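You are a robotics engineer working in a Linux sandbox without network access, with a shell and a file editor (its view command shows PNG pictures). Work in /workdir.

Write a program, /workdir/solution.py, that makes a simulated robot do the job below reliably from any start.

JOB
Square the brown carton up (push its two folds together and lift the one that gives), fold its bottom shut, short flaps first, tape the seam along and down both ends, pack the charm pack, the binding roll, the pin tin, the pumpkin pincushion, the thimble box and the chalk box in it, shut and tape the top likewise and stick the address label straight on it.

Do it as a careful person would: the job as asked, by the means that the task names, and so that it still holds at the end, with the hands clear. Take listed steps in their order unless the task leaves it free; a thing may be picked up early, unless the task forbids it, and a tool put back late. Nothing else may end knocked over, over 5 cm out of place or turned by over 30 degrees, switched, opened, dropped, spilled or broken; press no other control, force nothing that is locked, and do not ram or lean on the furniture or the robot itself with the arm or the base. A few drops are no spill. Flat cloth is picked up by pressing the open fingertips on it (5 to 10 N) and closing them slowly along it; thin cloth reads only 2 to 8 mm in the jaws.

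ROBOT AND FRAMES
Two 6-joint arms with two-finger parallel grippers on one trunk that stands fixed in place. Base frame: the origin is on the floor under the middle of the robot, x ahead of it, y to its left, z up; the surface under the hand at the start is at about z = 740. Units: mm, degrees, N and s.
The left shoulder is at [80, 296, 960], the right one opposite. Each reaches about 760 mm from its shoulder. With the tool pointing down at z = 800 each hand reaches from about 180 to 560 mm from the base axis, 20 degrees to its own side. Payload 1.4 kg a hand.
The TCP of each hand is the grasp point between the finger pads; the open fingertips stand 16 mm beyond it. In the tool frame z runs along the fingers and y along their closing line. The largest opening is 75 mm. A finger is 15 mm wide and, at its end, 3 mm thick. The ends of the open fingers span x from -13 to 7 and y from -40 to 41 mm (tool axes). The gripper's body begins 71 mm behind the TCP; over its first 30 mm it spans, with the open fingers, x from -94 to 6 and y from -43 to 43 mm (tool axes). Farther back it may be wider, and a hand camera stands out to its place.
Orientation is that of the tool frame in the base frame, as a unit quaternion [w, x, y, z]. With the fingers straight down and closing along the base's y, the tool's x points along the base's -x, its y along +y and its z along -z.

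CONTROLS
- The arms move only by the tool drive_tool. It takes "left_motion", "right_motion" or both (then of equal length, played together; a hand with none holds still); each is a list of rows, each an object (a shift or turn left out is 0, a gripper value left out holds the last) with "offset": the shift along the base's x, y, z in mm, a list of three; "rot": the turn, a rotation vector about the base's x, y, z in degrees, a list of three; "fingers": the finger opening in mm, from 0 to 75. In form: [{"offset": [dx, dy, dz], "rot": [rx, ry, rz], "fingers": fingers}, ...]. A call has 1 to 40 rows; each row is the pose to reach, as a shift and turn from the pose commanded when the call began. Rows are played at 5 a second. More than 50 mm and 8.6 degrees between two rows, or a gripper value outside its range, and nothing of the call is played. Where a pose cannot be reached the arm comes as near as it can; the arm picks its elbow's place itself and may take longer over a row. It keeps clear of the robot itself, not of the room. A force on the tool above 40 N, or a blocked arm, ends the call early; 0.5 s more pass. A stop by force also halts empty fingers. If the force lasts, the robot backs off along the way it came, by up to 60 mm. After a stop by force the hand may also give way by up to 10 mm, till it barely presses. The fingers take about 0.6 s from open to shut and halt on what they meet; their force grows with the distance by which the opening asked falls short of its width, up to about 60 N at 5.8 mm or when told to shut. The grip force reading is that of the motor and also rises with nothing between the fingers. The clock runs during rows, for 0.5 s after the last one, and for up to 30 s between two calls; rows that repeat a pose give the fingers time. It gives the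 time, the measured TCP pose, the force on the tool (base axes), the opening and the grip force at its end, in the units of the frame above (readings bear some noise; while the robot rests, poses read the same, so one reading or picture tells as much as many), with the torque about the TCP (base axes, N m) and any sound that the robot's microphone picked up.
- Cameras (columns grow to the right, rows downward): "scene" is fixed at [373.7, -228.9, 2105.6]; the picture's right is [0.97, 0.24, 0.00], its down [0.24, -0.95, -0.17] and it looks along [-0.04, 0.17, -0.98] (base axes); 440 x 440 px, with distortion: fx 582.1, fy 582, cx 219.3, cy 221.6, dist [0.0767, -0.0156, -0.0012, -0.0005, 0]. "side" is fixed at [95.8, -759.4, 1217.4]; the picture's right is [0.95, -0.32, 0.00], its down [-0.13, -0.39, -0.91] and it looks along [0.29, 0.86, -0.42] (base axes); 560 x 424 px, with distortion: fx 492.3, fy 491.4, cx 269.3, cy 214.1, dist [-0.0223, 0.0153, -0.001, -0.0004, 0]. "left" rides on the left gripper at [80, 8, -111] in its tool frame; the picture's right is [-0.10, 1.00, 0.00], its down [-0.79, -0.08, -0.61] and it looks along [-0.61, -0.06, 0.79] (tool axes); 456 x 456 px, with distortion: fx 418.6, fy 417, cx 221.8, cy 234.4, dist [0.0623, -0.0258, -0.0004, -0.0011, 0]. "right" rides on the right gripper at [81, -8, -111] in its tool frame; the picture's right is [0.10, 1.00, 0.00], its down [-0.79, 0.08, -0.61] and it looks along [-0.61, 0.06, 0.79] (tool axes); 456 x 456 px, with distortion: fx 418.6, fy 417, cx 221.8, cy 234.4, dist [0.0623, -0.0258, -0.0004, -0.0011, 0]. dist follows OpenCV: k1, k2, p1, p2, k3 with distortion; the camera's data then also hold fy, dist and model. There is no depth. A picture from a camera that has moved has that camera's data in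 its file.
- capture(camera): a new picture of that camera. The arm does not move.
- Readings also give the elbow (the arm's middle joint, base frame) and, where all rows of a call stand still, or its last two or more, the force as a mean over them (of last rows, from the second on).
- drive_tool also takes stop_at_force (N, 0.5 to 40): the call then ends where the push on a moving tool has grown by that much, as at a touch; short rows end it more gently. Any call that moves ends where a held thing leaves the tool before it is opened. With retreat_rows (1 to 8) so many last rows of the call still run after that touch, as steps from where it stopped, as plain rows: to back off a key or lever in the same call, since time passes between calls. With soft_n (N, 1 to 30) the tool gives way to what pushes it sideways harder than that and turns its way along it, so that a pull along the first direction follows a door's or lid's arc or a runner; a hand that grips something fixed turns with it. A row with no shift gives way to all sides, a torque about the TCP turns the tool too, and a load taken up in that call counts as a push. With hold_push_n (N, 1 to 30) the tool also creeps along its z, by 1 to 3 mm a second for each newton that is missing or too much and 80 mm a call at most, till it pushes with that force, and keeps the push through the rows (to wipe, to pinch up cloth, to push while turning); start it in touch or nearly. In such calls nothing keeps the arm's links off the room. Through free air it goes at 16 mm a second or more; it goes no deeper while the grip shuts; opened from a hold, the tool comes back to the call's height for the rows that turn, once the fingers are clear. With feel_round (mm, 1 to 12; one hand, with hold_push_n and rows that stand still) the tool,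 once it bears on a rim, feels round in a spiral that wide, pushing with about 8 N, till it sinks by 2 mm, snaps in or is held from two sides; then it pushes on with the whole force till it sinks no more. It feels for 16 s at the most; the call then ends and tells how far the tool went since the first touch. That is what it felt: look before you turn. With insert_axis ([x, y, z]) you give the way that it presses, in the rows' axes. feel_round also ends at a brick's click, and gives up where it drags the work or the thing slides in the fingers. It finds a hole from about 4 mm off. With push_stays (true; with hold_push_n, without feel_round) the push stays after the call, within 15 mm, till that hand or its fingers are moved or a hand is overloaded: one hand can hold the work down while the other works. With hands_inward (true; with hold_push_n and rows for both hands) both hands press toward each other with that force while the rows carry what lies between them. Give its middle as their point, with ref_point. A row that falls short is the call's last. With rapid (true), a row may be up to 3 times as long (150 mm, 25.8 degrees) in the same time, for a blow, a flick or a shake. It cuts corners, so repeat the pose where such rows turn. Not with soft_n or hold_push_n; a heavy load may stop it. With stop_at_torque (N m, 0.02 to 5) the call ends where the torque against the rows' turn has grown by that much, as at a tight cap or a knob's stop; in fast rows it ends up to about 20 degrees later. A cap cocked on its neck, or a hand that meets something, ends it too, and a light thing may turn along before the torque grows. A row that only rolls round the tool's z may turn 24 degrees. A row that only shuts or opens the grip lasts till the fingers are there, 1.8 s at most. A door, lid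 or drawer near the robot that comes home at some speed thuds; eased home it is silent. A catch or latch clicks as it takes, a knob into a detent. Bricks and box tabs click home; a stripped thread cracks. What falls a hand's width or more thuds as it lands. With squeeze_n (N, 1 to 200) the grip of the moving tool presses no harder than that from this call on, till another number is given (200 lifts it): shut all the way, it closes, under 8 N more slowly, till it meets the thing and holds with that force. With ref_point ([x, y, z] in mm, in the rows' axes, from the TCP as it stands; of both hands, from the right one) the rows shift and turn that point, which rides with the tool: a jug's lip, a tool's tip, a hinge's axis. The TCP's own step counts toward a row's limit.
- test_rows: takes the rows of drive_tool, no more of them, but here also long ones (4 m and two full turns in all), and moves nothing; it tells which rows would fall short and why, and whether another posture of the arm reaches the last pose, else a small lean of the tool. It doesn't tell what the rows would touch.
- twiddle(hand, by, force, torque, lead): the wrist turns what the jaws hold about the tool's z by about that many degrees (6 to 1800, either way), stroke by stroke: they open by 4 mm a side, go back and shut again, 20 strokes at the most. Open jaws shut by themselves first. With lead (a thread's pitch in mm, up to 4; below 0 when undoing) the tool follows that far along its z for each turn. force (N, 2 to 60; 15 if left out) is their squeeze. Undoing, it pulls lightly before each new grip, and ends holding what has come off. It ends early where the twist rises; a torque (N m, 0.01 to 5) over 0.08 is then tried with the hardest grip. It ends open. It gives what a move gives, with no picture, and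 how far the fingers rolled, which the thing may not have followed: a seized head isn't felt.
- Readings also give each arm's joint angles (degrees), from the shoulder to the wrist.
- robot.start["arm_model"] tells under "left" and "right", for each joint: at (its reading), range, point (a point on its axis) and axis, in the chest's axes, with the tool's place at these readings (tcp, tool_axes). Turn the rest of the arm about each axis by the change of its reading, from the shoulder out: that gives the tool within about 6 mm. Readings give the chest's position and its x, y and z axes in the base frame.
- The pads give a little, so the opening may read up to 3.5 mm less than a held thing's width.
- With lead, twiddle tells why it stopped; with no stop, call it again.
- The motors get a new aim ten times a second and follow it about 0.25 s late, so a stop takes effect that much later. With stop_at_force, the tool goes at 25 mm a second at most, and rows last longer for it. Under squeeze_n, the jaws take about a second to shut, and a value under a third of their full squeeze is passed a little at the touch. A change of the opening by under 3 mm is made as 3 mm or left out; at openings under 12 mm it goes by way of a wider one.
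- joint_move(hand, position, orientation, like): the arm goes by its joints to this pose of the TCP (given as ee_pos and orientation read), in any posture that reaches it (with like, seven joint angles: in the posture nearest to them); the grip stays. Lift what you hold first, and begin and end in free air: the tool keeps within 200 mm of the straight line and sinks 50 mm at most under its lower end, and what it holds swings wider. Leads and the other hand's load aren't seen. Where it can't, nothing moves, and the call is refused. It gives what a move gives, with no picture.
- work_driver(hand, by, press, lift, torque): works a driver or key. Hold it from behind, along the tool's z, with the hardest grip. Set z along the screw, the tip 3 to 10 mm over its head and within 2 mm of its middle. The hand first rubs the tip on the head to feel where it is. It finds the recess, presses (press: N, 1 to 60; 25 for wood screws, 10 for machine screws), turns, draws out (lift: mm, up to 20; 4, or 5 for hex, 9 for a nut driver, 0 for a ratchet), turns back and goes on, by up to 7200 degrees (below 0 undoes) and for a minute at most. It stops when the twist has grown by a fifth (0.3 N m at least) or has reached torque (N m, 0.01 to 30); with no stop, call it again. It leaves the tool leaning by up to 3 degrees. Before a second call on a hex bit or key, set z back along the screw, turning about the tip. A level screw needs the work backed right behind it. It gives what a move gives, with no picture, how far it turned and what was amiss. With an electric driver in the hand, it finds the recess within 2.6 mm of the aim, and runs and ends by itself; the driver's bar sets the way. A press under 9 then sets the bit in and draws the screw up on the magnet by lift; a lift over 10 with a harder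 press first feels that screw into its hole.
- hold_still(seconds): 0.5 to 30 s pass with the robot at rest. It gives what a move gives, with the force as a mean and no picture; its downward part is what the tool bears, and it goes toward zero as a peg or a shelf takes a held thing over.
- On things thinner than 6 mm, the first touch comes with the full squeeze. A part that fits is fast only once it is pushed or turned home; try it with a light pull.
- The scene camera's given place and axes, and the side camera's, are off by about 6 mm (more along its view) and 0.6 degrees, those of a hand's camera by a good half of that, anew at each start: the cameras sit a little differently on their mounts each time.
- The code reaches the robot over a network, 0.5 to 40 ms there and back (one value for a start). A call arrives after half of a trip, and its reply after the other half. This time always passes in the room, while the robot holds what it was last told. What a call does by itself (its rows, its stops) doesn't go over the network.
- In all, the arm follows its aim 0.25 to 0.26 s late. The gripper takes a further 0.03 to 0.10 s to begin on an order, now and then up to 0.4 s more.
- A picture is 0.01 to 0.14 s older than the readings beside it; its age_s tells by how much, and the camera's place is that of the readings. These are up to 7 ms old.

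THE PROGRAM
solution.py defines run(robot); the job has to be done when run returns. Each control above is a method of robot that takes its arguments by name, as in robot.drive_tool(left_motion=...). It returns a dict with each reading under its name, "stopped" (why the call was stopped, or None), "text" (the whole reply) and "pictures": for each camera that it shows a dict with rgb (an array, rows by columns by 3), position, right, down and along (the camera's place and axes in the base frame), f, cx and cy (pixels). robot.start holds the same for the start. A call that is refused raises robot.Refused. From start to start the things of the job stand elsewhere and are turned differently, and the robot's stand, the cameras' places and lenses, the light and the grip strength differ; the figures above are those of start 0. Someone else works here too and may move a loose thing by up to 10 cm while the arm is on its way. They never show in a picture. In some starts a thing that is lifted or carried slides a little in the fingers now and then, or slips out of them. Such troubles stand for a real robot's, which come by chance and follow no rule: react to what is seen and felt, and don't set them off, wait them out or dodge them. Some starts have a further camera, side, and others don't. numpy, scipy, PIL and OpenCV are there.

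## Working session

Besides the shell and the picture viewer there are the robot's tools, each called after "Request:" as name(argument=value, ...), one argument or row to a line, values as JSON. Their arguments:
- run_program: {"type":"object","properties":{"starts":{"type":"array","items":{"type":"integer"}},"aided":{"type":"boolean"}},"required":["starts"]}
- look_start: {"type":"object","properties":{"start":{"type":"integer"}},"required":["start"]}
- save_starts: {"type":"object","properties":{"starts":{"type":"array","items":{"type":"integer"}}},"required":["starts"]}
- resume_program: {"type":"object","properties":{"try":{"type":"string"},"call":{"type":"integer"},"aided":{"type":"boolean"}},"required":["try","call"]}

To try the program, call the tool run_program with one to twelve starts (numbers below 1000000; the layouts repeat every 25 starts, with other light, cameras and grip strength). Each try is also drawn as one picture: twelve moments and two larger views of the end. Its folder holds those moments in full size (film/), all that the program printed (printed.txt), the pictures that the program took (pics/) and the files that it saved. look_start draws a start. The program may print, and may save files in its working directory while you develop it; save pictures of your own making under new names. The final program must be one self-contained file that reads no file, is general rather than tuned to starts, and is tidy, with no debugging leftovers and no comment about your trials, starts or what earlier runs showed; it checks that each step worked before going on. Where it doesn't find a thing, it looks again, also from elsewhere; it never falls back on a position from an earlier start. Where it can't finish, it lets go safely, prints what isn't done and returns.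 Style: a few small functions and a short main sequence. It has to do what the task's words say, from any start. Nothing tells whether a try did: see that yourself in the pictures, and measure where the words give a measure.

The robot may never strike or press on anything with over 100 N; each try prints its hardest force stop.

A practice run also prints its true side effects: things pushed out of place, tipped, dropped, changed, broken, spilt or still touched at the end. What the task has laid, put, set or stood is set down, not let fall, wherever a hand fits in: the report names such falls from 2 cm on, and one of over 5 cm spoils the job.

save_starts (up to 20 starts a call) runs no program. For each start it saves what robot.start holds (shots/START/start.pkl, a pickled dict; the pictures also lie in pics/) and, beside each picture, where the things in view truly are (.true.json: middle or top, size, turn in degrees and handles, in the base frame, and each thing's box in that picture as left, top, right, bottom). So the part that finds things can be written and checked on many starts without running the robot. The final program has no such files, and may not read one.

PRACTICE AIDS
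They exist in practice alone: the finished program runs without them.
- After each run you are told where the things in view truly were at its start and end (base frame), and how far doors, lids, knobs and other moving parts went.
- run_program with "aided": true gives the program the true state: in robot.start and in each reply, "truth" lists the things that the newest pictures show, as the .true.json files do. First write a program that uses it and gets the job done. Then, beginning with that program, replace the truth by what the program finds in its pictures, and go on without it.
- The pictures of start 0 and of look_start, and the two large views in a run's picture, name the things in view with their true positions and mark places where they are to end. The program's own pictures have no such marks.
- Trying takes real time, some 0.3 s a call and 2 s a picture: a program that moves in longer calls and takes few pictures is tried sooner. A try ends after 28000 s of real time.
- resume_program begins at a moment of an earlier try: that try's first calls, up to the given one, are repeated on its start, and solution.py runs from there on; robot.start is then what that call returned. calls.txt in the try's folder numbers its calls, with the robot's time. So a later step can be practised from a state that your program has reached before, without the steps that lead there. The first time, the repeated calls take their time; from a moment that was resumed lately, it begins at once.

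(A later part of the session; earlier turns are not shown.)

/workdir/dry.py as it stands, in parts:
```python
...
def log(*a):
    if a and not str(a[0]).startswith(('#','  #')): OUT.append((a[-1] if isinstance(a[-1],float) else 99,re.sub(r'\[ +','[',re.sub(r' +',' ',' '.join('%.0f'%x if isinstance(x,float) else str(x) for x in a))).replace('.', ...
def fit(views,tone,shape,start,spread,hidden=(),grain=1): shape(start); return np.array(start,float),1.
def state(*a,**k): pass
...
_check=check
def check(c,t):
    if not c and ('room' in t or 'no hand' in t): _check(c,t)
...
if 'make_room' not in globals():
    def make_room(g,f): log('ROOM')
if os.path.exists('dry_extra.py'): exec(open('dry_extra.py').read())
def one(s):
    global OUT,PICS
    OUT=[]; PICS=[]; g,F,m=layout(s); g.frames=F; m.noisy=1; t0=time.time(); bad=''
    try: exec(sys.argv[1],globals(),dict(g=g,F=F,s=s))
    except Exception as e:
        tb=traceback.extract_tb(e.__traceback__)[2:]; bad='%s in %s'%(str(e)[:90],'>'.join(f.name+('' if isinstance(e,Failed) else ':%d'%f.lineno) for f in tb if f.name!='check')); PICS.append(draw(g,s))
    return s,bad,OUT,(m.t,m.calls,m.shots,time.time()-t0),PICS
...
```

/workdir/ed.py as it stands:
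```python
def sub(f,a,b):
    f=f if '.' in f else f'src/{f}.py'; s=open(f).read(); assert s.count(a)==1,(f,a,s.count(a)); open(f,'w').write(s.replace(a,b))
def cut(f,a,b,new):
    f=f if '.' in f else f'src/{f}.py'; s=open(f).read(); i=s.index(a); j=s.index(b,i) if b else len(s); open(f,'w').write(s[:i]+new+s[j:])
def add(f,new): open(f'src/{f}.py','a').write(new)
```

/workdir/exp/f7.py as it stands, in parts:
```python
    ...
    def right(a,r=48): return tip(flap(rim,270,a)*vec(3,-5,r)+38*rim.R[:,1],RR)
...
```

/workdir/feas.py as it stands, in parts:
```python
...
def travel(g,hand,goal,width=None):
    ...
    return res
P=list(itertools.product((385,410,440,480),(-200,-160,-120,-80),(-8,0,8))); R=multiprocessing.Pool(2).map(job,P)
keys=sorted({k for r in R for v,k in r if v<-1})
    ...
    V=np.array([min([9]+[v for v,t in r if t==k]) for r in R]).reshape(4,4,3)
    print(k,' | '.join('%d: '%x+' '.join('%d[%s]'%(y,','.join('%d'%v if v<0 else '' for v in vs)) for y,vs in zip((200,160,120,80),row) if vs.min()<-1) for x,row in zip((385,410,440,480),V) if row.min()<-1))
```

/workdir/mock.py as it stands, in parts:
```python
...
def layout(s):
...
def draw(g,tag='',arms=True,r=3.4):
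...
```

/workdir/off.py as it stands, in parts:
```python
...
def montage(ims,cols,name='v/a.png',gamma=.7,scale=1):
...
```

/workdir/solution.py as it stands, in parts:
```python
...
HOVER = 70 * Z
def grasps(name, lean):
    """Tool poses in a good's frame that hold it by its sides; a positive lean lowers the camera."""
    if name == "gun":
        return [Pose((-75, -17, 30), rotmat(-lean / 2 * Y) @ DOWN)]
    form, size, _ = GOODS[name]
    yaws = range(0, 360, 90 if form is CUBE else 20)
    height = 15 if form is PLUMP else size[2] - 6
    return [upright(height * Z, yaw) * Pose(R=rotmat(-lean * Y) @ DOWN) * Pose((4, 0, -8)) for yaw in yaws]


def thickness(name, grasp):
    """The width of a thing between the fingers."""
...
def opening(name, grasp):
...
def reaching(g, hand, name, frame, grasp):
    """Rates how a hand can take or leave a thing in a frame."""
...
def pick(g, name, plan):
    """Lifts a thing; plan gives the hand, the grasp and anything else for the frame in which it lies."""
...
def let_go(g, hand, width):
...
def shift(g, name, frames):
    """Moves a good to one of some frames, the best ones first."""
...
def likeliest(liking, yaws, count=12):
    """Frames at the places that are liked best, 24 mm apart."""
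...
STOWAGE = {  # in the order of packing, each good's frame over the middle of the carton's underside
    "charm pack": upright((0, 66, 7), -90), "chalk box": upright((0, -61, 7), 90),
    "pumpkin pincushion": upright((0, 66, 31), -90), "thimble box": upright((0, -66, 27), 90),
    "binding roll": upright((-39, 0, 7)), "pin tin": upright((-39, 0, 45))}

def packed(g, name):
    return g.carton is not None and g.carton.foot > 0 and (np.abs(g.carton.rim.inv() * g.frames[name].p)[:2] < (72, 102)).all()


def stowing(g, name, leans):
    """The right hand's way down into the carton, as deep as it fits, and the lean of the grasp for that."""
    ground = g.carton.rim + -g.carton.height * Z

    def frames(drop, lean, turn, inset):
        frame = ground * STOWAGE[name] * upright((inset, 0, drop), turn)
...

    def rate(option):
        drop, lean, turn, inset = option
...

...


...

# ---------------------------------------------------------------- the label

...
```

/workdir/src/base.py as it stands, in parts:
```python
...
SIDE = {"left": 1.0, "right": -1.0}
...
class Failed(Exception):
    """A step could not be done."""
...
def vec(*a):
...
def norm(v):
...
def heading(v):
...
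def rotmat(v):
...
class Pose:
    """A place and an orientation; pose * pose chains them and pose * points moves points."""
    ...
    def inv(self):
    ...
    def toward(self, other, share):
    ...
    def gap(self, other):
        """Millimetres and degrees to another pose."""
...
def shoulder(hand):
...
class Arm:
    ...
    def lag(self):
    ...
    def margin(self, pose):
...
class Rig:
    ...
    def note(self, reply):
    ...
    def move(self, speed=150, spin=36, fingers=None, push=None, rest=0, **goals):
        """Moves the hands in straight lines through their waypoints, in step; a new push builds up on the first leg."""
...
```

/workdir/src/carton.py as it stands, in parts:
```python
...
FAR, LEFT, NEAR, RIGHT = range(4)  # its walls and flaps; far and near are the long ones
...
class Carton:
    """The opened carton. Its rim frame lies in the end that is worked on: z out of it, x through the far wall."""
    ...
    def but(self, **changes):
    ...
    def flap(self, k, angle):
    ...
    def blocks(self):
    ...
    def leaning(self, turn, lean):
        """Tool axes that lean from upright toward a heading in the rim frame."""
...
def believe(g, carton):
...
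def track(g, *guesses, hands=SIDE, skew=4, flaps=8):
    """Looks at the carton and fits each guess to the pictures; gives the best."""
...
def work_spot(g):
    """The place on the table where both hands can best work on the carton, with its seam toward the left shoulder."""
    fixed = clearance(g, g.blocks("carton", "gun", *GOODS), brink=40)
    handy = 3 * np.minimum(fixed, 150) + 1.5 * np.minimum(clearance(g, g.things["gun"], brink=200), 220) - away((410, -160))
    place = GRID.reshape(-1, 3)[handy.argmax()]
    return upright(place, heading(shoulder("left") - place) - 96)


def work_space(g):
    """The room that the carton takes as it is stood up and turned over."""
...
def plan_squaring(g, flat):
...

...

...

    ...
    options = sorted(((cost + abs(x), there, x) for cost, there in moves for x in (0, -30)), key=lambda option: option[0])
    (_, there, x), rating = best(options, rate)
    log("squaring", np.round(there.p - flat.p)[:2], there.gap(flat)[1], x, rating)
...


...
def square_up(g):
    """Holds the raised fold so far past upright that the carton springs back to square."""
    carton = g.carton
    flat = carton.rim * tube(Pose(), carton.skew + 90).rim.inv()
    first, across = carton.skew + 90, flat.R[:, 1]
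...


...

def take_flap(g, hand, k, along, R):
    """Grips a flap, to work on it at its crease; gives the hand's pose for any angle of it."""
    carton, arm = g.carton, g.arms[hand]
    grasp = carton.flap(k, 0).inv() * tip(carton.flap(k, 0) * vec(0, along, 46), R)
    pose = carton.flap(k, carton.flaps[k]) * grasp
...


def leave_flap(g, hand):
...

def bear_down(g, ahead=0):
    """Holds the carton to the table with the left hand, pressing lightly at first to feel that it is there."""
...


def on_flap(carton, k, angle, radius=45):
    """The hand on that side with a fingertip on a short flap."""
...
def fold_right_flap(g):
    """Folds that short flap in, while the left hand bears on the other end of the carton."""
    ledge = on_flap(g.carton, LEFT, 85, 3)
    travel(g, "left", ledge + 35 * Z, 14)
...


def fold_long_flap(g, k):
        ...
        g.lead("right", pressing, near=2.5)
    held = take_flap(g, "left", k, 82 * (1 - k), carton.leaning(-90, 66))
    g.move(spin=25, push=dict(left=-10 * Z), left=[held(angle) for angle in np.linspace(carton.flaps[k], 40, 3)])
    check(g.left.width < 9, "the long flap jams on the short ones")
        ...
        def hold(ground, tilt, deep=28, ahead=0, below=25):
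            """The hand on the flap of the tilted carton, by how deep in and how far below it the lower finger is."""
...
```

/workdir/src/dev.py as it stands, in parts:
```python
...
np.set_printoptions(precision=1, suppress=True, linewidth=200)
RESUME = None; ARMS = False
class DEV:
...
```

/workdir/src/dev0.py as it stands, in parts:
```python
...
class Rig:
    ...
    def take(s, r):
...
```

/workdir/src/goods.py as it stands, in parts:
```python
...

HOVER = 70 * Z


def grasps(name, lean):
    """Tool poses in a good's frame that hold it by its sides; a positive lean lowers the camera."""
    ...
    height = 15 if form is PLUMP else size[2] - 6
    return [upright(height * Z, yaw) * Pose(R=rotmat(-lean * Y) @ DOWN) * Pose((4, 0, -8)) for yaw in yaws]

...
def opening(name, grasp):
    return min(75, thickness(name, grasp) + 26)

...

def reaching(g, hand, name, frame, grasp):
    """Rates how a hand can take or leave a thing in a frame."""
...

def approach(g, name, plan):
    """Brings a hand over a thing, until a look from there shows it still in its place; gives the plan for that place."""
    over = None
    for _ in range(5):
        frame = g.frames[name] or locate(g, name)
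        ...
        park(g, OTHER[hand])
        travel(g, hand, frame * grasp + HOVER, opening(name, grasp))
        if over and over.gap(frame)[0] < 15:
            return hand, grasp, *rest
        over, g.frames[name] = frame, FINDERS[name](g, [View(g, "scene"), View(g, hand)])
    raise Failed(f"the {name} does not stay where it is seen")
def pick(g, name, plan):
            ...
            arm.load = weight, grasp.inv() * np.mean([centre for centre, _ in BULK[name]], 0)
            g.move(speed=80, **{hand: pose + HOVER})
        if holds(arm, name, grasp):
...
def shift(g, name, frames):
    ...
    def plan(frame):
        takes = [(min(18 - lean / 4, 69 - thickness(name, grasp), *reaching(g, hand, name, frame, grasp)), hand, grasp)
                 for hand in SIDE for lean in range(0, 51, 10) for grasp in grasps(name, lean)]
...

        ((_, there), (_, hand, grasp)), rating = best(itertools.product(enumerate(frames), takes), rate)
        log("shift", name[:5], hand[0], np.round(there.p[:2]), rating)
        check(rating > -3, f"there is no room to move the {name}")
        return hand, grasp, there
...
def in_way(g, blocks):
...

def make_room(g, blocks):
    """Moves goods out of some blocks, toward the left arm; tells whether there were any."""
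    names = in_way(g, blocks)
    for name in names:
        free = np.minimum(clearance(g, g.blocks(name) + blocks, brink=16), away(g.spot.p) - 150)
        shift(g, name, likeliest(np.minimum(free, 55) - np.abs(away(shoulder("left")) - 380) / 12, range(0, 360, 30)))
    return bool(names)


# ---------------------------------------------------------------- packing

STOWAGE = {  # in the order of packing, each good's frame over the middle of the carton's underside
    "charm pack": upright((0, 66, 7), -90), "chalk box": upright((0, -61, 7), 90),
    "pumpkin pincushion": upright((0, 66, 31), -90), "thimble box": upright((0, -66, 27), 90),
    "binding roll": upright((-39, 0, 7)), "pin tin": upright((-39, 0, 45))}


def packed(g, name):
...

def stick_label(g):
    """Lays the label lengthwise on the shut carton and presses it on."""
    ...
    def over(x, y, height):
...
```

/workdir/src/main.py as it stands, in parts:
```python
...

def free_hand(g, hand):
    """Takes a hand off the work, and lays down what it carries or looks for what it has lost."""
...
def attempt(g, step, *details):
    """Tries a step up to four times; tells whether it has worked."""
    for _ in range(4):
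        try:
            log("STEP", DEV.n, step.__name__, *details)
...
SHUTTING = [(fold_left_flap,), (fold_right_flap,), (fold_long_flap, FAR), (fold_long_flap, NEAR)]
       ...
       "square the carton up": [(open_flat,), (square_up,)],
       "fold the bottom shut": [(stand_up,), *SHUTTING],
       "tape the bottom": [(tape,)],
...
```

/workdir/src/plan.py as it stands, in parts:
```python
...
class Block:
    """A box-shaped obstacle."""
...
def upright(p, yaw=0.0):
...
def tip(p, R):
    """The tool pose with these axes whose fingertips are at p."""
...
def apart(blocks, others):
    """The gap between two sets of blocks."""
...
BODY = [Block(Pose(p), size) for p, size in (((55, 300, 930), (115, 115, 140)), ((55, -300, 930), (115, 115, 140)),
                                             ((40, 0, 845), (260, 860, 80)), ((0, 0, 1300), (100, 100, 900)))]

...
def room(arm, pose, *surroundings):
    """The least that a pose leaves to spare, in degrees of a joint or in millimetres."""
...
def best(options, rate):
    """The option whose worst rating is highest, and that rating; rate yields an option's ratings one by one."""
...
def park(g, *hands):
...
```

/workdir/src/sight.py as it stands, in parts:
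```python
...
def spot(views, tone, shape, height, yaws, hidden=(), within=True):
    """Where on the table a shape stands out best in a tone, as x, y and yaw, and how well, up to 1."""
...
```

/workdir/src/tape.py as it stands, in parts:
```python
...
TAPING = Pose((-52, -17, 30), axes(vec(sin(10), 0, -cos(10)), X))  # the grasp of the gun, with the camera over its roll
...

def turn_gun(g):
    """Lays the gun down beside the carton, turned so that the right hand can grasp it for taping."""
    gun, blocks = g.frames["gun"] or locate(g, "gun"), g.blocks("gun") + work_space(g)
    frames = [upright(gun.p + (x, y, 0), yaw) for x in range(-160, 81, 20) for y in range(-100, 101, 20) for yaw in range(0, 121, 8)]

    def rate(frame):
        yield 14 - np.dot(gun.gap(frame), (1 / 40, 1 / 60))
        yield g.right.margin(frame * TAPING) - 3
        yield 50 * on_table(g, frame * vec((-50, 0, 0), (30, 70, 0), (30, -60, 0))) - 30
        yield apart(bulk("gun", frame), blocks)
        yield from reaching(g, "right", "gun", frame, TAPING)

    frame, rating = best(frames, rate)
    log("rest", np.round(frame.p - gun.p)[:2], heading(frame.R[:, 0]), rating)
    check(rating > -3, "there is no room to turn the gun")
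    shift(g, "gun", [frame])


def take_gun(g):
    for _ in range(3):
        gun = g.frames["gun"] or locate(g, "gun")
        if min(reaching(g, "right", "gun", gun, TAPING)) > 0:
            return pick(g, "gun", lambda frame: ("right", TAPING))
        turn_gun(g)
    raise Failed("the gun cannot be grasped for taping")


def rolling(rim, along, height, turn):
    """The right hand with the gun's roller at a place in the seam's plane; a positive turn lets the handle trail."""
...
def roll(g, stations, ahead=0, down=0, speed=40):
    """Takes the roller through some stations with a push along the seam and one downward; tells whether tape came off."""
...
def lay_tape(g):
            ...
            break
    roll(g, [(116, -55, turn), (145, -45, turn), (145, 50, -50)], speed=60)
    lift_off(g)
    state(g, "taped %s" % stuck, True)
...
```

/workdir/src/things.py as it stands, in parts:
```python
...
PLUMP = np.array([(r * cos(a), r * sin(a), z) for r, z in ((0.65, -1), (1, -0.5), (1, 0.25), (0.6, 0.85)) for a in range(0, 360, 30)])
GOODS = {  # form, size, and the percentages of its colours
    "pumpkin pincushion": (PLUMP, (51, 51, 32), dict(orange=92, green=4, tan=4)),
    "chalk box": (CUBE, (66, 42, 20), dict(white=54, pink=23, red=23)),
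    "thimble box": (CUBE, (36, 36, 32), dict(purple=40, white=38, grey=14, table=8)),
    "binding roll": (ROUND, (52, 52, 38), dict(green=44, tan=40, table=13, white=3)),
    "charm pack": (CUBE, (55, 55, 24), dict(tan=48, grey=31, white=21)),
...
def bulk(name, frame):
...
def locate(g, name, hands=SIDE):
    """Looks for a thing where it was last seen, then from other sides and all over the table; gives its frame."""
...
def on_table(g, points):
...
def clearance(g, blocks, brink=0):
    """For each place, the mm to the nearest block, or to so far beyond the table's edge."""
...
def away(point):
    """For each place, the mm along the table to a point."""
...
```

```bash
cd /workdir; ./lg
```

```text
== runs/078_start2/
far79 (-1, 0, 0) row 6 uld meet the robot's body body2 ball54 -8 [200 21 884] arms 238 52 63
far79 (-1, -0.5, -0.2) row 6 uld meet the robot's body body2 ball54 -4 [204 8 879] arms 230 52 63
near0 (-1, 0, 0) row 21 uld meet the robot's body body2 ball50 -24 [168 -36 867] arms 163 30 63
near0 (-1, 0, 0.2) every row is in reach
Bfar (-1, 0, 0) every row is in reach
Bfar (-1, 0, -0.3) every row is in reach
ledge (-1, 0, 0) every row is in reach
ledge (-1, 0, -0.4) row 31 uld meet the robot's body body2 ball50 -25 [167 13 857] arms 207 30 63
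ledge (-1, 1, -0.3) every row is in reach
end (-1, 0, 0) row 28 uld meet the robot's body body3 ball51 -79 [9 7 1114] arms 184 22 62
end (-1, 0.6, 0) row 30 uld meet the robot's body body3 ball54 -58 [30 1 1093] arms 109 22 62
endT (-1, 0, 0) row 28 uld meet the robot's body body3 ball51 -79 [9 8 1004] arms 188 22 63
endT (-1, 0, -0.3) row 19 uld meet the robot's body body2 ball50 -42 [150 -85 864] arms 204 22 63
aside (-1, -0.5, 0) every row is in reach
aside (-1, 0, 0.5) every row is in reach
hold (-1, 0, 0) every row is in reach
crease (0.5, -1, 0) row 20 the arm is stretched body2 ball50 192 [379 -112 926] arms 5 23 28
crease (0, -1, 0.3) row 23 the arm is stretched body2 ball50 159 [335 -133 960] arms 5 22 41
```

```bash
cd /workdir && python3 - <<'E'
from ed import *
sub('plan','((0, 0, 1300), (100, 100, 900))','((-55, 0, 1300), (80, 80, 900))')
sub('tape','''    roll(g, [(116, -55, turn), (145, -45, turn), (145, 50, -50)], speed=60)
''','''    roll(g, [(116, -55, turn), (138, -48, turn)], speed=60)
''')
sub('carton','''3 * np.minimum(fixed, 150) + 1.5 * np.minimum(clearance(g, g.things["gun"], brink=200), 220) - away((410, -160))''',
 '''3 * np.minimum(fixed, 138) + 1.5 * np.minimum(clearance(g, g.things["gun"], brink=200), 135) - away((442, -190))''')
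sub('carton','g.blocks("carton", "gun", *GOODS), brink=40)','g.blocks("carton", "gun", *GOODS), brink=24)')
sub('carton','''def bear_down(''','''def bring_back(g):
    """Slides the standing carton back to the work spot by a long flap, if it has strayed; gives the carton."""
    carton = g.carton
    there = carton.but(rim=g.spot + carton.height * Z)
    if np.all(carton.rim.gap(there.rim) < vec(22, 5)) or min(carton.flaps[::2]) > 65:
        return carton

    def rate(option):
        hand, k, along, R = option
        for each in (carton, there):
            pose = each.flap(k, each.flaps[k]) * pinching(carton, k, along, R)
            yield room(g.arms[hand], pose, 45, g.blocks("carton"), np.delete(each.blocks(), 3 * k + 1).tolist())

    holds = [(hand, k, s * along * (1 - k), carton.leaning(-90 * s, lean)) for hand, s in SIDE.items() for k in (FAR, NEAR)
             for along, lean in ((0, 0), (30, 20), (45, 35), (82, 66))]
    (hand, k, *hold), rating = best(holds, rate)
    log("bring back", *carton.rim.gap(there.rim), hand, k, hold[0], rating)
    check(rating > -3, "no hand can fetch the carton back")
    held = take_flap(g, hand, k, *hold)
    g.move(speed=50, **{hand: there.rim * carton.rim.inv() * held(carton.flaps[k]) + 2 * Z})
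    leave_flap(g, hand)
    return track(g, there)


def bear_down(''')
sub('carton','''def take_flap(''','''def pinching(carton, k, along, R):
    """The grasp of a flap, in its own frame, by a hand that has these axes while the flap is upright."""
    return carton.flap(k, 0).inv() * tip(carton.flap(k, 0) * vec(0, along, 46), R)


def take_flap(''')
sub('carton','grasp = carton.flap(k, 0).inv() * tip(carton.flap(k, 0) * vec(0, along, 46), R)','grasp = pinching(carton, k, along, R)')
sub('carton','''    carton = g.carton
    held = take_flap(g, "right"''','''    carton = bring_back(g)
    held = take_flap(g, "right"''')
sub('carton','ledge = on_flap(g.carton, LEFT','ledge = on_flap(bring_back(g), LEFT')
sub('carton','''    carton = g.carton
    above, *pressing''','''    carton = bring_back(g)
    above, *pressing''')
s=open('src/carton.py').read().replace('push=dict(left=-10 * Z)','push=dict(left=-8 * Z)').replace('    holds = [(hand','    options = [(hand').replace('best(holds, rate)','best(options, rate)').replace('''
             for along, lean in ((0, 0)''','''
               for along, lean in ((0, 0)'''); open('src/carton.py','w').write(s)
cut('tape','def turn_gun','def rolling','''def turn_gun(g):
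    """Lays the gun down beside the work spot, turned so that the right hand can grasp it for taping."""
    def slack(frame):
        yield g.right.margin(frame * TAPING) - 3
        yield apart(bulk("gun", frame), work_space(g))
        yield from reaching(g, "right", "gun", frame, TAPING)

    def rate(frame):
        yield 14 - np.dot(gun.gap(frame), (1 / 40, 1 / 60))
        yield from slack(frame)
        yield 50 * on_table(g, frame * vec((-50, 0, 0), (30, 70, 0), (30, -60, 0))) - 30
        yield apart(bulk("gun", frame), g.blocks("gun"))

    for _ in range(3):
        gun = g.frames["gun"] or locate(g, "gun")
        if min(slack(gun)) > -3:
            return
        frames = [upright(g.homes["gun"].p + (x, y, 0), yaw) for x in range(-160, 121, 20) for y in range(-140, 101, 20) for yaw in range(0, 121, 8)]
        frame, rating = best(frames, rate)
        log("rest", np.round(frame.p - gun.p)[:2], heading(frame.R[:, 0]), rating)
        check(rating > -3, "there is no room to turn the gun")
        shift(g, "gun", [frame])
    raise Failed("the gun cannot be grasped for taping")


''')
sub('tape','''    take_gun(g)
''','''    bring_back(g)
    turn_gun(g)
    pick(g, "gun", lambda frame: ("right", TAPING))
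''')
sub('main','[(stand_up,), *SHUTTING]','[(turn_gun,), (stand_up,), *SHUTTING]')
sub('goods','height = 15 if form is PLUMP else size[2] - 6','height = 16 if form is PLUMP else size[2] - 2')
cut('goods','    "charm pack": upright((0, 66, 7)','def packed','''    "charm pack": upright((0, 66, 7), -90), "binding roll": upright((-39, 0, 7)),
    "pin tin": upright((-39, 0, 45)), "pumpkin pincushion": upright((6, 66, 31), -90),
    "thimble box": upright((14, -66, 7), 90), "chalk box": upright((14, -62, 39), 90)}


''')
cut('goods','def stowing','# ---------------------------------------------------------------- the label','''def stowing(g, name):
    """A good's way down from the rim frame, as deep as the right hand fits into the carton, and the lean of the grasp for that."""
    def frames(drop, lean, turn, inset):
        frame = STOWAGE[name] * upright((inset, 0, drop - g.carton.height), turn)
        return [frame * Pose((2 * share, 0, share * (100 - frame.p[2]))) for share in (1, 0.6, 0.3, 0)]

    def rate(option):
        drop, lean, turn, inset = option
        grasp, way = grasps(name, lean)[0], [g.carton.rim * frame for frame in frames(*option)]
        yield 7 - drop / 3 - abs(turn) / 20 - abs(inset) / 8 + lean / 30
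        yield from (room(g.right, frame * grasp, thickness(name, grasp) + 10, g.blocks(name)) for frame in way[::-1])
        yield apart(bulk(name, way[-1] + 10 * Z), g.things["carton"])

    option, rating = best(itertools.product(range(0, 41, 2), range(0, -16, -3), (0, -10, 10, -20, 20), (0, -2, 3, 6)), rate)
    log("stow", name[:5], *option, rating)
    check(rating > -3, f"there is no room for the {name} in the carton")
    return frames(*option), option[1]


def fetch(g, name, lean):
    """Picks a good up with the right hand leaning so; where it lies too far off for that, it is first moved nearer."""
    def rated(frame):
        options = [grasp for grasp in grasps(name, lean) if thickness(name, grasp) < 60]
        return best(options, lambda grasp: reaching(g, "right", name, frame, grasp))

    def plan(frame):
        grasp, rating = rated(frame)
        check(rating > -3, f"there is no room to grasp the {name}")
        return "right", grasp

    for _ in range(3):
        if rated(g.frames[name] or locate(g, name))[1] > 2:
            break
        free = np.minimum(clearance(g, g.blocks(name), brink=24), clearance(g, g.things["carton"], brink=100) - 20)
        near = likeliest(5 * np.minimum(free, 55) - np.maximum(away(shoulder("right")), 380), range(0, 360, 45), 100)
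        shift(g, name, sorted(near, key=lambda frame: -min(8, rated(frame)[1])))
    pick(g, name, plan)


def pack(g, name):
    """Sets a good down in its place in the carton."""
    if g.frames[name] and packed(g, name):
        return
    bring_back(g)
    way, lean = stowing(g, name)
    fetch(g, name, lean)
    rim, grasp = track(g, g.carton, hands=["left"], skew=0).rim, grasps(name, lean)[0]
    park(g, "left")
    travel(g, "right", rim * way[0] * grasp)
    g.move(speed=70, right=[rim * frame * grasp for frame in way])
    state(g, "stowed %s" % np.round(g.right.lag), show=())
    check(holds(g.right, name, grasp) and g.right.lag[2] > -15, f"the {name} does not go into the carton")
    let_go(g, "right", thickness(name, grasp) + 10)
    note(g, name, rim * STOWAGE[name] + -g.carton.height * Z)
    g.move(speed=100, right=[rim * frame * grasp for frame in way[::-1]])
    g.right.idle = True


''')
sub('feas.py',"(385,410,440,480),(-200,-160,-120,-80),(-8,0,8)","(420,440,460,490),(-215,-190,-165,-140),(-5,0,5)")
sub('feas.py',"zip((200,160,120,80)","zip((215,190,165,140)"); sub('feas.py',"zip((385,410,440,480)","zip((420,440,460,490)")
E
python3 feas.py; timeout 520 python3 dry.py 'steps(g,1,tries=False)' 0 4 7 10 14 22 v | sed 's/track[^;]*; //g; s/chose [^;]*; //g'
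```

```text
B crease gor 490: 165[,,-1] 140[,,-5]
B crease:5 rJ 490: 140[,,-1]
B fold_right_flap:5 lbody 420: 140[,,-2]
B hold_seam gol 490: 215[-4,-2,-1]
B lay_tape gor 490: 215[,,-18] 190[,,-12] 165[,,-8] 140[,,-8]
B lay_tape:3 rJ 490: 215[,,-8] 190[,,-8] 165[,,-5] 140[,,-3]
T fold_long_flap:11 lJ 420: 140[-3,-1,]
T fold_long_flap:11 lbody 420: 215[-1,-11,-21] 190[-6,-16,-25] 165[-11,-21,-29] 140[-17,-26,-33] | 440: 215[,,-7] 190[,-2,-11] 165[,-7,-15] 140[-4,-12,-19] | 460: 165[,,-1] 140[,,-5]
T fold_long_flap:14 lbody 420: 215[,-8,-17] 190[-2,-13,-22] 165[-8,-18,-26] 140[-14,-23,-30] | 440: 215[,,-3] 190[,,-8] 165[,-4,-12] 140[0,-9,-17] | 460: 140[,,-2]
T fold_right_flap:5 lbody 420: 140[,,-7]
T lay_tape gor 490: 215[,,-8] 190[,,-5] 165[,,-1]
T lay_tape:3 rJ 490: 215[,,-2]
0 squaring [0 0] 0 -30 6 'gun' in steps:1939>turn_gun:1438
4 squaring [0 0] 0 -30 10; shift thimb l [436 204] 12; squaring [0 0] 0 -30 11 'gun' in steps:1939>turn_gun:1438
7 squaring [17 -23] 13 -30 5; squaring [0 0] 0 -30 11 'gun' in steps:1939>turn_gun:1438
10 squaring [3 -3] 13 -30 10; squaring [0 0] 0 -30 11 'gun' in steps:1939>turn_gun:1438
14 squaring [34 107] 2 0 5; shift chalk l [508 228] 8; shift bindi l [628 204] 10; shift charm l [292 228] 7; shift pin t l [724 204] 3; squaring [34 107] 2 0 5; squaring [0 0] 0 0 12 'gun' in steps:1939>turn_gun:1438
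22 squaring [0 0] 0 0 12; TIGHT raise_fold:18 rJ -6 'gun' in steps:1939>turn_gun:1438
low: 
max s/calls/pics/cpu [213  96  22   7]
```

```bash
cd /workdir && python3 - <<'E'
from ed import *
sub('dry.py','g.frames=F;','g.frames=F; g.homes=dict(F);')
sub('carton','82 * (1 - k), carton.leaning(-90, 66))','82 * (1 - k), carton.leaning(-90, 76 if k == FAR else 66))')
sub('carton','- place) - 96)','- place) - 97)')
sub('carton','away((442, -190))','away((446, -190))')
E
python3 feas.py | grep long; timeout 520 python3 dry.py 'steps(g,1,tries=False)' 0 4 7 10 14 22 v | sed 's/track[^;]*; //g; s/chose [^;]*; //g; s/squaring [^;]*; //g'
```

```text
T fold_long_flap:11 lJ 420: 190[-1,-1,] 165[-5,-5,-3] 140[-10,-9,-7] | 440: 165[-3,-2,-1] 140[-7,-6,-4] | 460: 140[-4,-3,-2]
T fold_long_flap:11 lbody 420: 215[,-2,-13] 190[,-7,-18] 165[-2,-13,-23] 140[-8,-19,-29] | 440: 190[,,-5] 165[,0,-10] 140[,-6,-15] | 460: 140[,,-2]
T fold_long_flap:14 lJ 420: 165[-2,-2,0] 140[-6,-6,-4] | 440: 140[-4,-3,-2] | 460: 140[-1,0,]
T fold_long_flap:14 lbody 420: 215[,,-10] 190[,-4,-15] 165[,-10,-21] 140[-5,-16,-26] | 440: 190[,,-2] 165[,,-7] 140[,-3,-13]
0 rest [-40 0] 120 11; shift gun r [342 -363] -67 there is no room to move the gun in steps>turn_gun>shift>pick>approach>plan
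4 shift thimb l [436 204] 12; rest [0 0] 40 14; shift gun r [436 -465] 12; stand r 40 0 -1 15; roll (-117, -46, 42) [2 -120 -27] [0 0 0]; roll (-114, -10, 42) [-30 -47 42] [0 0 0]; roll (-88, 16, 5) [19 -108 49] [0 0 0]; roll (-50, 13, 5) [-9 -54 -3] [0 0 0]; roll (55, 14, -58) [-1 67 -6] [0 0 0]; aside [-57 -73 -37] 19; roll (93, 14, -58) [1 106 -4] [0 0 0]; roll (117, -9, -58) [7 117 11] [0 0 0]; roll (115, -50, -58) [-35 62 -16] [0 0 0]; roll (115, -55, -45) [-26 58 -24] [0 0 0]; roll (138, -48, -45) [13 140 -26] [0 0 0]; clamp [-4 -84 -37] 30; clamp [81 45 -37] 5; stand r 30 10 1 18; stow charm 18 -6 0 3 0; shift charm l [292 -36] 11; stow bindi 14 0 0 0 2; shift bindi l [268 -84] 11; stow pin t 0 0 0 3 6; stow pumpk 6 -9 0 0 5; shift pumpk l [316 -36] 10; stow thimb 10 -9 0 -2 3; shift thimb l [268 -60] 12; stow chalk 0 -3 0 3 6; shift chalk r [268 -444] -9 there is no room to move the chalk box in steps>pack>fetch>shift>pick>approach>plan
7 rest [-20 0] 120 12; shift gun r [360 -366] -66 there is no room to move the gun in steps>turn_gun>shift>pick>approach>plan
10 rest [0 40] 40 12; shift gun r [470 -460] 12; stand r 30 -10 -1 18; roll (-117, -46, 42) [2 -120 -27] [0 0 0]; roll (-114, -10, 42) [-30 -47 42] [0 0 0]; roll (-88, 16, 5) [19 -108 49] [0 0 0]; roll (-50, 13, 5) [-9 -54 -3] [0 0 0]; roll (55, 14, -58) [-1 67 -6] [0 0 0]; aside [-57 -73 -37] 19; roll (93, 14, -58) [1 106 -4] [0 0 0]; roll (117, -9, -58) [7 117 11] [0 0 0]; roll (115, -50, -58) [-35 62 -16] [0 0 0]; roll (115, -55, -45) [-26 58 -24] [0 0 0]; roll (138, -48, -45) [13 140 -26] [0 0 0]; clamp [-4 -84 -37] 30; clamp [81 45 -37] 5; stand r 30 10 1 18; stow charm 18 -6 0 3 0; stow bindi 14 0 0 0 2; shift bindi l [268 12] 12; stow pin t 0 0 0 3 6; stow pumpk 6 -9 0 0 5; shift pumpk l [268 -36] 11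; stow thimb 10 -9 0 -2 3; shift thimb l [292 -252] -4 there is no room to move the thimble box in steps>pack>fetch>shift>pick>approach>plan
14 shift chalk l [508 228] 8; shift bindi l [628 204] 10; shift charm l [292 228] 7; shift pin t l [724 204] 3; rest [0 0] 40 14; shift gun r [435 -458] 12; stand r 50 0 -1 9; roll (-117, -46, 42) [2 -120 -27] [0 0 0]; roll (-114, -10, 42) [-30 -47 42] [0 0 0]; roll (-88, 16, 5) [19 -108 49] [0 0 0]; roll (-50, 13, 5) [-9 -54 -3] [0 0 0]; roll (55, 14, -58) [-1 67 -6] [0 0 0]; aside [-57 -73 -37] 19; roll (93, 14, -58) [1 106 -4] [0 0 0]; roll (117, -9, -58) [7 117 11] [0 0 0]; roll (115, -50, -58) [-35 62 -16] [0 0 0]; roll (115, -55, -45) [-26 58 -24] [0 0 0]; roll (138, -48, -45) [13 140 -26] [0 0 0]; clamp [07 -92 -37] 27; clamp [81 45 -37] 5; stand r 30 10 1 18; stow charm 18 -6 0 3 0; shift charm l [268 12] 10; stow bindi 14 0 0 0 2; shift bindi l [268 -60] 10; stow pin t 0 0 0 3 6; shift pin t l [268 -252] 6; stow pumpk 6 -9 0 0 5; shift pumpk l [316 -36] 12; stow thimb 10 -9 0 -2 3; shift thimb l [316 -36] 7; stow chalk 0 -3 0 3 6; shift chalk l [292 -36] 11; TIGHT fold_long_flap:11 lJ 2; roll (-117, -46, 42) [3 -122 -27] [0 0 0]; roll (-114, -10, 42) [-30 -47 40] [0 0 0]; roll (-88, 16, 5) [22 -110 48] [0 0 0]; roll (-50, 13, 5) [-11 -53 -2] [0 0 0]; roll (55, 14, -58) [-1 66 -5] [0 0 0]; aside [-57 -73 -37] 18; roll (93, 14, -58) [1 106 -3] [0 0 0]; roll (117, -9, -58) [8 117 10] [0 0 0]; roll (115, -50, -58) [-36 60 -17] [0 0 0]; roll (115, -55, -45) [-28 56 -26] [0 0 0]; roll (138, -48, -45) [13 141 -27] [0 0 0]; pinch 0 15; label [0 0 0] 100; shift gun r [435 -458] 12 
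22 TIGHT raise_fold:18 rJ -6; rest [-60 40] 40 12; shift gun r [522 -505] 8; stand r 30 -20 -1 13; roll (-117, -46, 42) [2 -120 -23] [0 0 0]; roll (-114, -10, 42) [-28 -46 44] [0 0 0]; roll (-88, 16, 5) [19 -108 51] [0 0 0]; roll (-50, 13, 5) [-9 -54 -4] [0 0 0]; roll (55, 14, -58) [-7 65 -12] [0 0 0]; aside [-36 -85 -37] 15; roll (93, 14, -58) [-3 104 -9] [0 0 0]; roll (117, -9, -58) [12 117 18] [0 0 0]; roll (115, -50, -58) [-31 65 -14] [0 0 0]; roll (115, -55, -45) [-19 61 -17] [0 0 0]; roll (138, -48, -45) [18 139 -18] [0 0 0]; clamp [07 -92 -37] 34; clamp [84 4 -37] -1; stand r 30 -10 1 14; stow charm 18 0 -10 -2 -0; TIGHT pack:10 rJ 1; TIGHT pack:15 rJ 1; stow bindi 0 0 20 -2 -55 there is no room for the binding roll in the carton in steps>pack>stowing
low: 
max s/calls/pics/cpu [1671  716  126   43]
```

```bash
cd /workdir && python3 - <<'E'
from ed import *
sub('carton','*GOODS), brink=24)','*GOODS), brink=44)')
sub('tape','''        yield from slack(frame)
''','''        yield g.right.margin(frame * grasps("gun", 0)[0])
        yield from slack(frame)
''')
cut('goods','    def frames(drop, lean, turn, inset)','    log("stow"','''    def frames(drop, lean, turn, inset, tilt):
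        frame = STOWAGE[name] * upright((inset, 0, drop - g.carton.height), turn)
        above = Pose(frame * vec(2, 0, 95 - frame.p[2]), rotmat(-tilt * Y) @ frame.R)
        return [frame.toward(above, share) for share in (1, 0.6, 0.3, 0)]

    def rate(option):
        drop, lean, turn, inset, tilt = option
        yield 7 - drop / 3 - abs(turn) / 20 - abs(inset) / 8 + (lean - tilt) / 30
        grasp, way = grasps(name, lean)[0], [g.carton.rim * frame for frame in frames(*option)]
        yield from (room(g.right, frame * grasp, thickness(name, grasp) + 10, g.blocks(name)) for frame in way[::-1])
        yield apart(bulk(name, way[-1] + 10 * Z), g.things["carton"])

    option, rating = best(itertools.product(range(0, 41, 2), range(0, -16, -3), (0, -10, 10, -20, 20), (0, -2, 3, 6), (0, 15)), rate)
''')
sub('goods','''        near = likeliest(5 * np.minimum(free, 55) - np.maximum(away(shoulder("right")), 380), range(0, 360, 45), 100)
        shift(g, name, sorted(near, key=lambda frame: -min(8, rated(frame)[1])))''','''        liking = 5 * np.minimum(free, 55) - np.maximum(away(shoulder("right")), 390) - away(g.frames[name].p) / 4
        shift(g, name, sorted(likeliest(liking, range(0, 360, 30), 40), key=lambda frame: -min(8, rated(frame)[1])))''')
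sub('dry.py',"startswith(('#','  #'))","startswith(('#','  #','roll','chose'))")
E
timeout 560 python3 dry.py 'steps(g,1,tries=False)' 0 4 7 10 19 22 v | sed 's/squaring [^;]*; //g'; ./mk
```

```text
0 rest [-160 -80] 24 9; shift gun r [222 -443] 4; stand r 50 0 -1 3; aside [-51 -65 -56] 21; clamp [-4 -84 -37] 30; clamp [78 5 -37] 9; stand r 30 10 1 16; stow charm 16 -6 0 6 0 1; shift charm l [244 36] 12; stow bindi 14 0 0 0 0 2; shift bindi l [244 36] 12; stow pin t 0 0 0 3 0 7; shift pin t l [292 12] 12; stow pumpk 6 -9 0 0 0 5; shift pumpk l [292 12] 8; stow thimb 10 -9 0 -2 0 3; shift thimb l [292 12] 11; stow chalk 0 -3 0 3 15 6; shift chalk l [292 12] 12; TIGHT fold_long_flap:11 lJ -5; TIGHT fold_long_flap:11 lbody -4; TIGHT fold_long_flap:14 lJ -2; TIGHT fold_long_flap:14 lbody -1; aside [-51 -65 -56] 24; pinch 0 15; label [0 0 0] 100; shift gun r [382 -363] 4 
4 shift thimb l [436 204] 12; rest [0 0] 40 14; shift gun r [436 -465] 12; stand r 40 0 -1 15; aside [-57 -73 -37] 19; clamp [-4 -84 -37] 30; clamp [81 45 -37] 5; stand r 30 10 1 18; stow charm 18 -6 0 3 0 0; shift charm l [292 12] 12; stow bindi 14 0 0 0 0 2; shift bindi l [268 12] 12; stow pin t 0 0 0 3 0 7; stow pumpk 6 -9 0 0 0 5; shift pumpk l [340 -36] 10; stow thimb 10 -9 0 -2 0 3; shift thimb l [292 12] 12; stow chalk 0 -3 0 3 0 6; shift chalk r [340 -36] -9 there is no room to move the chalk box in steps>pack>fetch>shift>pick>approach>plan
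7 rest [-120 -80] 16 10; shift gun r [260 -446] 9; stand r 50 0 -1 8; aside [-51 -65 -56] 19; clamp [-4 -84 -37] 30; clamp [79 48 -37] 8; stand r 40 0 1 15; stow charm 16 -6 0 6 0 0; shift charm r [244 36] -7 there is no room to move the charm pack in steps>pack>fetch>shift>pick>approach>plan
10 rest [0 40] 40 12; shift gun r [470 -460] 12; stand r 30 -10 -1 18; aside [-57 -73 -37] 19; clamp [-4 -84 -37] 30; clamp [81 45 -37] 5; stand r 30 10 1 18; stow charm 18 -6 0 3 0 0; stow bindi 14 0 0 0 0 2; shift bindi l [244 36] 12; stow pin t 0 0 0 3 0 7; stow pumpk 6 -9 0 0 0 5; shift pumpk l [292 12] 12; stow thimb 10 -9 0 -2 0 3; shift thimb l [340 -36] -4 there is no room to move the thimble box in steps>pack>fetch>shift>pick>approach>plan
19 TIGHT drag:11 rbody -5; TIGHT drag:13 rbody -5; rest [-140 -100] 24 9; shift gun r [234 -451] 11; stand r 50 0 -1 10; aside [-51 -65 -56] 19; clamp [-4 -84 -37] 30; clamp [79 49 -37] 8; stand r 40 0 1 15; stow charm 16 -6 0 6 0 1; shift charm r [244 36] 12; stow bindi 12 -9 0 0 15 2; shift bindi l [244 36] 12; stow pin t 0 0 0 3 15 6; stow pumpk 6 -9 0 -2 0 4; shift pumpk l [244 36] 12; stow thimb 10 -9 0 -2 0 3; shift thimb l [292 12] 12; stow chalk 0 -3 0 3 15 6; shift chalk l [292 12] 12; TIGHT fold_long_flap:11 lJ -4; TIGHT fold_long_flap:14 lJ -1; aside [-51 -65 -56] 23; pinch 0 15; label [0 0 0] 100; shift gun r [374 -351] 11 
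22 TIGHT raise_fold:18 rJ -6; rest [-80 40] 40 11; shift gun r [502 -505] 8; stand r 30 -20 -1 15; aside [-57 -73 -37] 18; clamp [07 -92 -37] 34; clamp [83 42 -37] 2; stand r 30 0 1 15; stow charm 18 -6 0 3 0 0; stow bindi 12 -9 0 0 15 2; shift bindi l [412 12] 12; stow pin t 0 0 0 3 15 6; shift pin t l [412 -12] 0; TIGHT pick:6 lJ 1; TIGHT pick:12 lJ 0; stow pumpk 6 -6 0 0 15 4; shift pumpk l [412 12] 12; stow thimb 10 -9 0 -2 0 3; shift thimb r [412 -420] -20 there is no room to move the thimble box in steps>pack>fetch>shift>pick>approach>plan
low: 
max s/calls/pics/cpu [1550  657  113   34]
```

```bash
cd /workdir && cat > /tmp/a.py <<'E'
exec(open('/workdir/mock.py').read())
ims=[]
for s in range(25):
    g,F,m=layout(s); g.frames=F; g.spot=work_spot(g); believe(g,Carton(g.spot+104*Z,foot=90)); o=[]
    for n in STOWAGE:
        r,h,l,k=max((min(69-thickness(n,gr),*reaching(g,h,n,F[n],gr)),h,l,k) for h in SIDE for l in range(0,51,10) for k,gr in enumerate(grasps(n,l)))
        if r<2:
            gr=grasps(n,l)[k]; a=g.arms[h]; why=min([(a.margin(F[n]*gr+z),'J%d'%z[2]) for z in(0*Z,HOVER)]+[(gap(a,F[n]*gr,opening(n,gr),b),t[:5]) for t,b in g.things.items() if t!=n])
            o.append('%s %s%d %.0f %s d%d'%(n[:5],h[0],l,r,why[1],min(norm((F[n].p-shoulder(h))[:2]) for h in SIDE)))
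            if r<-3: ims.append(draw(g,'%d %s'%(s,n[:5]),False,3.4)[:190,:250])
        del g.things[n]
    if o: print(s,o)
montage(ims[:12],4,gamma=1)
E
python3 /tmp/a.py
```

```text
4 ['chalk r40 -9 carto d583']
5 ['thimb r20 -12 carto d514']
7 ['charm r40 -7 bindi d219', 'bindi l0 -10 carto d159']
9 ['thimb r40 -2 carto d419']
10 ['thimb l50 -4 clutt d580']
11 ['thimb r10 -10 carto d497']
12 ['pumpk r40 -9 carto d573']
15 ['thimb l40 -11 label d630', 'chalk r20 -8 carto d548']
16 ['thimb r40 -9 carto d612']
17 ['pumpk r30 -1 clutt d544']
22 ['pin t l50 0 J70 d667', 'thimb r50 -20 carto d648']
```

View /workdir/v/a.png

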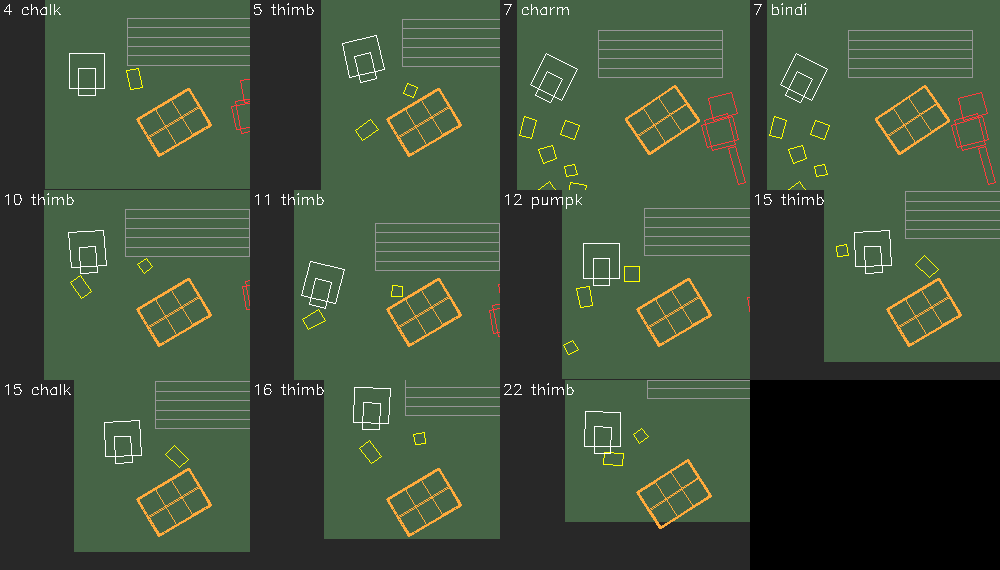

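```bash
cd /workdir && python3 - <<'E'
from ed import *
import re
sub('goods','''HOVER = 70 * Z


def grasps(name, lean):''','''def over(pose):
    """Where a hand hovers before it comes down to a pose."""
    return pose + (70 * Z - 50 * (X + Y) * pose.R[:, 2])


def grasps(name, lean, askew=0):''')
sub('goods','upright(height * Z, yaw) *','upright(height * Z, yaw + askew) *')
sub('goods','thickness(name, grasp) + 26','thickness(name, grasp) + 22')
cut('goods','def reaching','def approach','''def reaching(g, hand, name, frame, grasp, blocks=()):
    """Rates how a hand can take or leave a thing in a frame, with some further blocks in its way."""
    for pose in (frame * grasp, over(frame * grasp)):
        yield room(g.arms[hand], pose, opening(name, grasp), [*g.blocks(name), *blocks])


def takes(g, name, frame, blocks=()):
    """The ways to take a thing, each as a rating, a hand and a grasp."""
    for askew, lean, hand in itertools.product((0, -12, 12), range(0, 61, 10), SIDE):
        for grasp in grasps(name, lean, askew):
            yield min(18 - lean / 5 - abs(askew) / 3, 69 - thickness(name, grasp), *reaching(g, hand, name, frame, grasp, blocks)), hand, grasp


''')
cut('goods','''        takes = [(min(18''','''        def rate(option):
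            (number, there)''','')
sub('goods','best(itertools.product(enumerate(frames), takes), rate)','best(itertools.product(enumerate(frames), takes(g, name, frame)), rate)')
sub('goods','''    over = None
''','''    seen = None
''')
sub('goods','if over and over.gap(frame)','if seen and seen.gap(frame)')
sub('goods','        over, g.frames[name] = frame,','        seen, g.frames[name] = frame,')
s=open('src/goods.py').read()
s=s.replace('frame * grasp + HOVER','over(frame * grasp)').replace('pose + HOVER','over(pose)')
i=s.index('def stick_label'); s=s[:i]+re.sub(r'\bover\(','dab(',s[i:]); open('src/goods.py','w').write(s)
cut('goods','def make_room','# ---------------------------------------------------------------- packing','''def make_room(g, blocks):
    """Moves goods out of some blocks and from where the standing carton would bar them; tells whether there were any."""
    def handy(name, frame):
        return any(take[0] > 2 for take in takes(g, name, frame, [Block(g.spot + 87 * Z, (170, 230, 174))]))

    moved = False
    for name in sorted(set(GOODS) & set(g.things), key=lambda name: g.things[name][0].pose.p[0]):
        if name in in_way(g, blocks) or not handy(name, g.frames[name] or locate(g, name)):
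            free = np.minimum(clearance(g, g.blocks(name) + blocks, brink=16), away(g.spot.p) - 130)
            liking = 3 * np.minimum(free, 50) - np.abs(away(shoulder("left")) - 380) / 4 - away(shoulder("right")) / 10
            with contextlib.suppress(NoRoom):
                shift(g, name, likeliest(liking, range(0, 360, 30), 20))
                moved = True
    return moved


''')
sub('goods','''        check(rating > -3, f"there is no room to move the {name}")''','''        if rating < -3:
            raise NoRoom(f"there is no room to move the {name}")''')
sub('base','''def check(''','''class NoRoom(Failed):
    """A thing was left where it is, for want of room."""


def check(''')
E
nohup python3 dry.py 'steps(g,1,tries=False)' v > /tmp/dry_all.txt 2>&1 &
cd /workdir; ./mk; sleep 500; sed 's/squaring [^;]*; //g; s/\(stow\|aside\|clamp\|label\|pinch\|stand\|rest\) [^;]* [0-9]*; //g; s/shift [^;]* [0-9][0-9]; /s /g;s/shift [^;]* [4-9]; /s /g; s/TIGHT //g; s/shift gun[^;]*$//' /tmp/dry_all.txt
```

```text
0 s s s s s s s fold_long_flap:11 lJ -5; fold_long_flap:11 lbody -4; fold_long_flap:14 lJ -2; fold_long_flap:14 lbody -1; 
1 drag:13 rbody -29; s s s s s s s fold_long_flap:11 lJ 0; 
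2 s s s s s s shift chalk l [364 -12] 3; fold_long_flap:11 lJ 2; 
3 s s s s s shift chalk l [364 -12] 3; fold_long_flap:11 lJ 2; 
4 s s s s s s s s s shift chalk l [244 -12] 11 the carton does not open in steps>open_flat
5 s s s s fold_long_flap:11 lJ 2; label [0 0 0] 100 
6 s shift pumpk r [364 228] -11; shift pumpk r [364 228] -11; s s s s s s s fold_long_flap:11 lJ 2; 
7 shift bindi r [292 -324] 2; shift charm r [556 108] -5; shift charm r [556 108] -5; shift charm r [244 252] -4; s shift charm r [268 36] 1; pick:6 rbody 2; pick:8 rbody 2; s s s s fold_long_flap:11 lJ -3; fold_long_flap:14 lJ -0; 
8 s s s s s s s fold_long_flap:11 lJ 2; 
9 s s s s s s fold_long_flap:11 lJ 2; 
10 s s s s s fold_long_flap:11 lJ 2; 
11 s s s s s s s fold_long_flap:11 lJ 2 the right hand cannot get to [ 599. -453.  945.] in steps>tape>lay_tape>travel
12 s s s s s s fold_long_flap:11 lJ 2; 
13 s s s s s s s fold_long_flap:11 lJ 1; 
14 s s s s s s s s s s s fold_long_flap:11 lJ 2; 
15 s s shift thimb l [460 12] 1; pick:6 lJ 1; pick:8 lJ 1; pick:6 rJ 0; pick:8 rJ 0; pick:12 rJ 0; put:5 rJ 0; let_go:3 rJ 0; let_go:4 rJ 0; put:8 rJ 1; s fold_long_flap:11 lJ 2; pick:6 rJ 0; pick:8 rJ 0; pick:12 rJ 0; put:5 rJ 0; let_go:3 rJ 0; let_go:4 rJ 0; put:8 rJ 1; label [0 0 0] 100 
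16 s s s s s s s shift chalk l [364 -12] 3; fold_long_flap:11 lJ 2; 
17 s s s s fold_long_flap:11 lJ 2; 
18 s s s shift chalk l [340 -36] 3; fold_long_flap:11 lJ 2; 
19 drag:11 rbody -5; drag:13 rbody -5; s s s s s s fold_long_flap:11 lJ -4; fold_long_flap:14 lJ -1; 
20 s s s s s s fold_long_flap:11 lJ 2; 
21 s s s s s fold_long_flap:11 lJ 2; 
22 shift thimb r [508 84] 3; raise_fold:18 rJ -6; s s s s s shift chalk r [412 -420] 3; 
23 s shift charm l [436 228] 3; s s s s s s fold_long_flap:11 lJ 2; 
24 s s s s s s fold_long_flap:11 lJ 2; 
low: 
max s/calls/pics/cpu [1659  716  126   38]
```

```bash
cd /workdir && python3 - <<'E'
from ed import *
sub('goods','shift(g, name, likeliest(liking, range(0, 360, 30), 20))','shift(g, name, sorted(likeliest(liking, range(0, 360, 30), 20), key=lambda frame: not handy(name, frame)))')
sub('carton','76 if k == FAR else 66','72 if k == FAR else 66')
sub('main','for _ in range(4):\n        try:','for _ in range(TRIES):\n        try:')
sub('main','"""Tries a step up to four times;','"""Tries a step a few times;')
sub('main','def free_hand','TRIES = 4\n\n\ndef free_hand')
sub('dev','RESUME = None;','TRIES = 2; RESUME = None;')
E
python3 dry.py 'steps(g,1,4,tries=False)' 4 && ./mk
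```

```text
low: 
max s/calls/pics/cpu [207  88  20   9]
```

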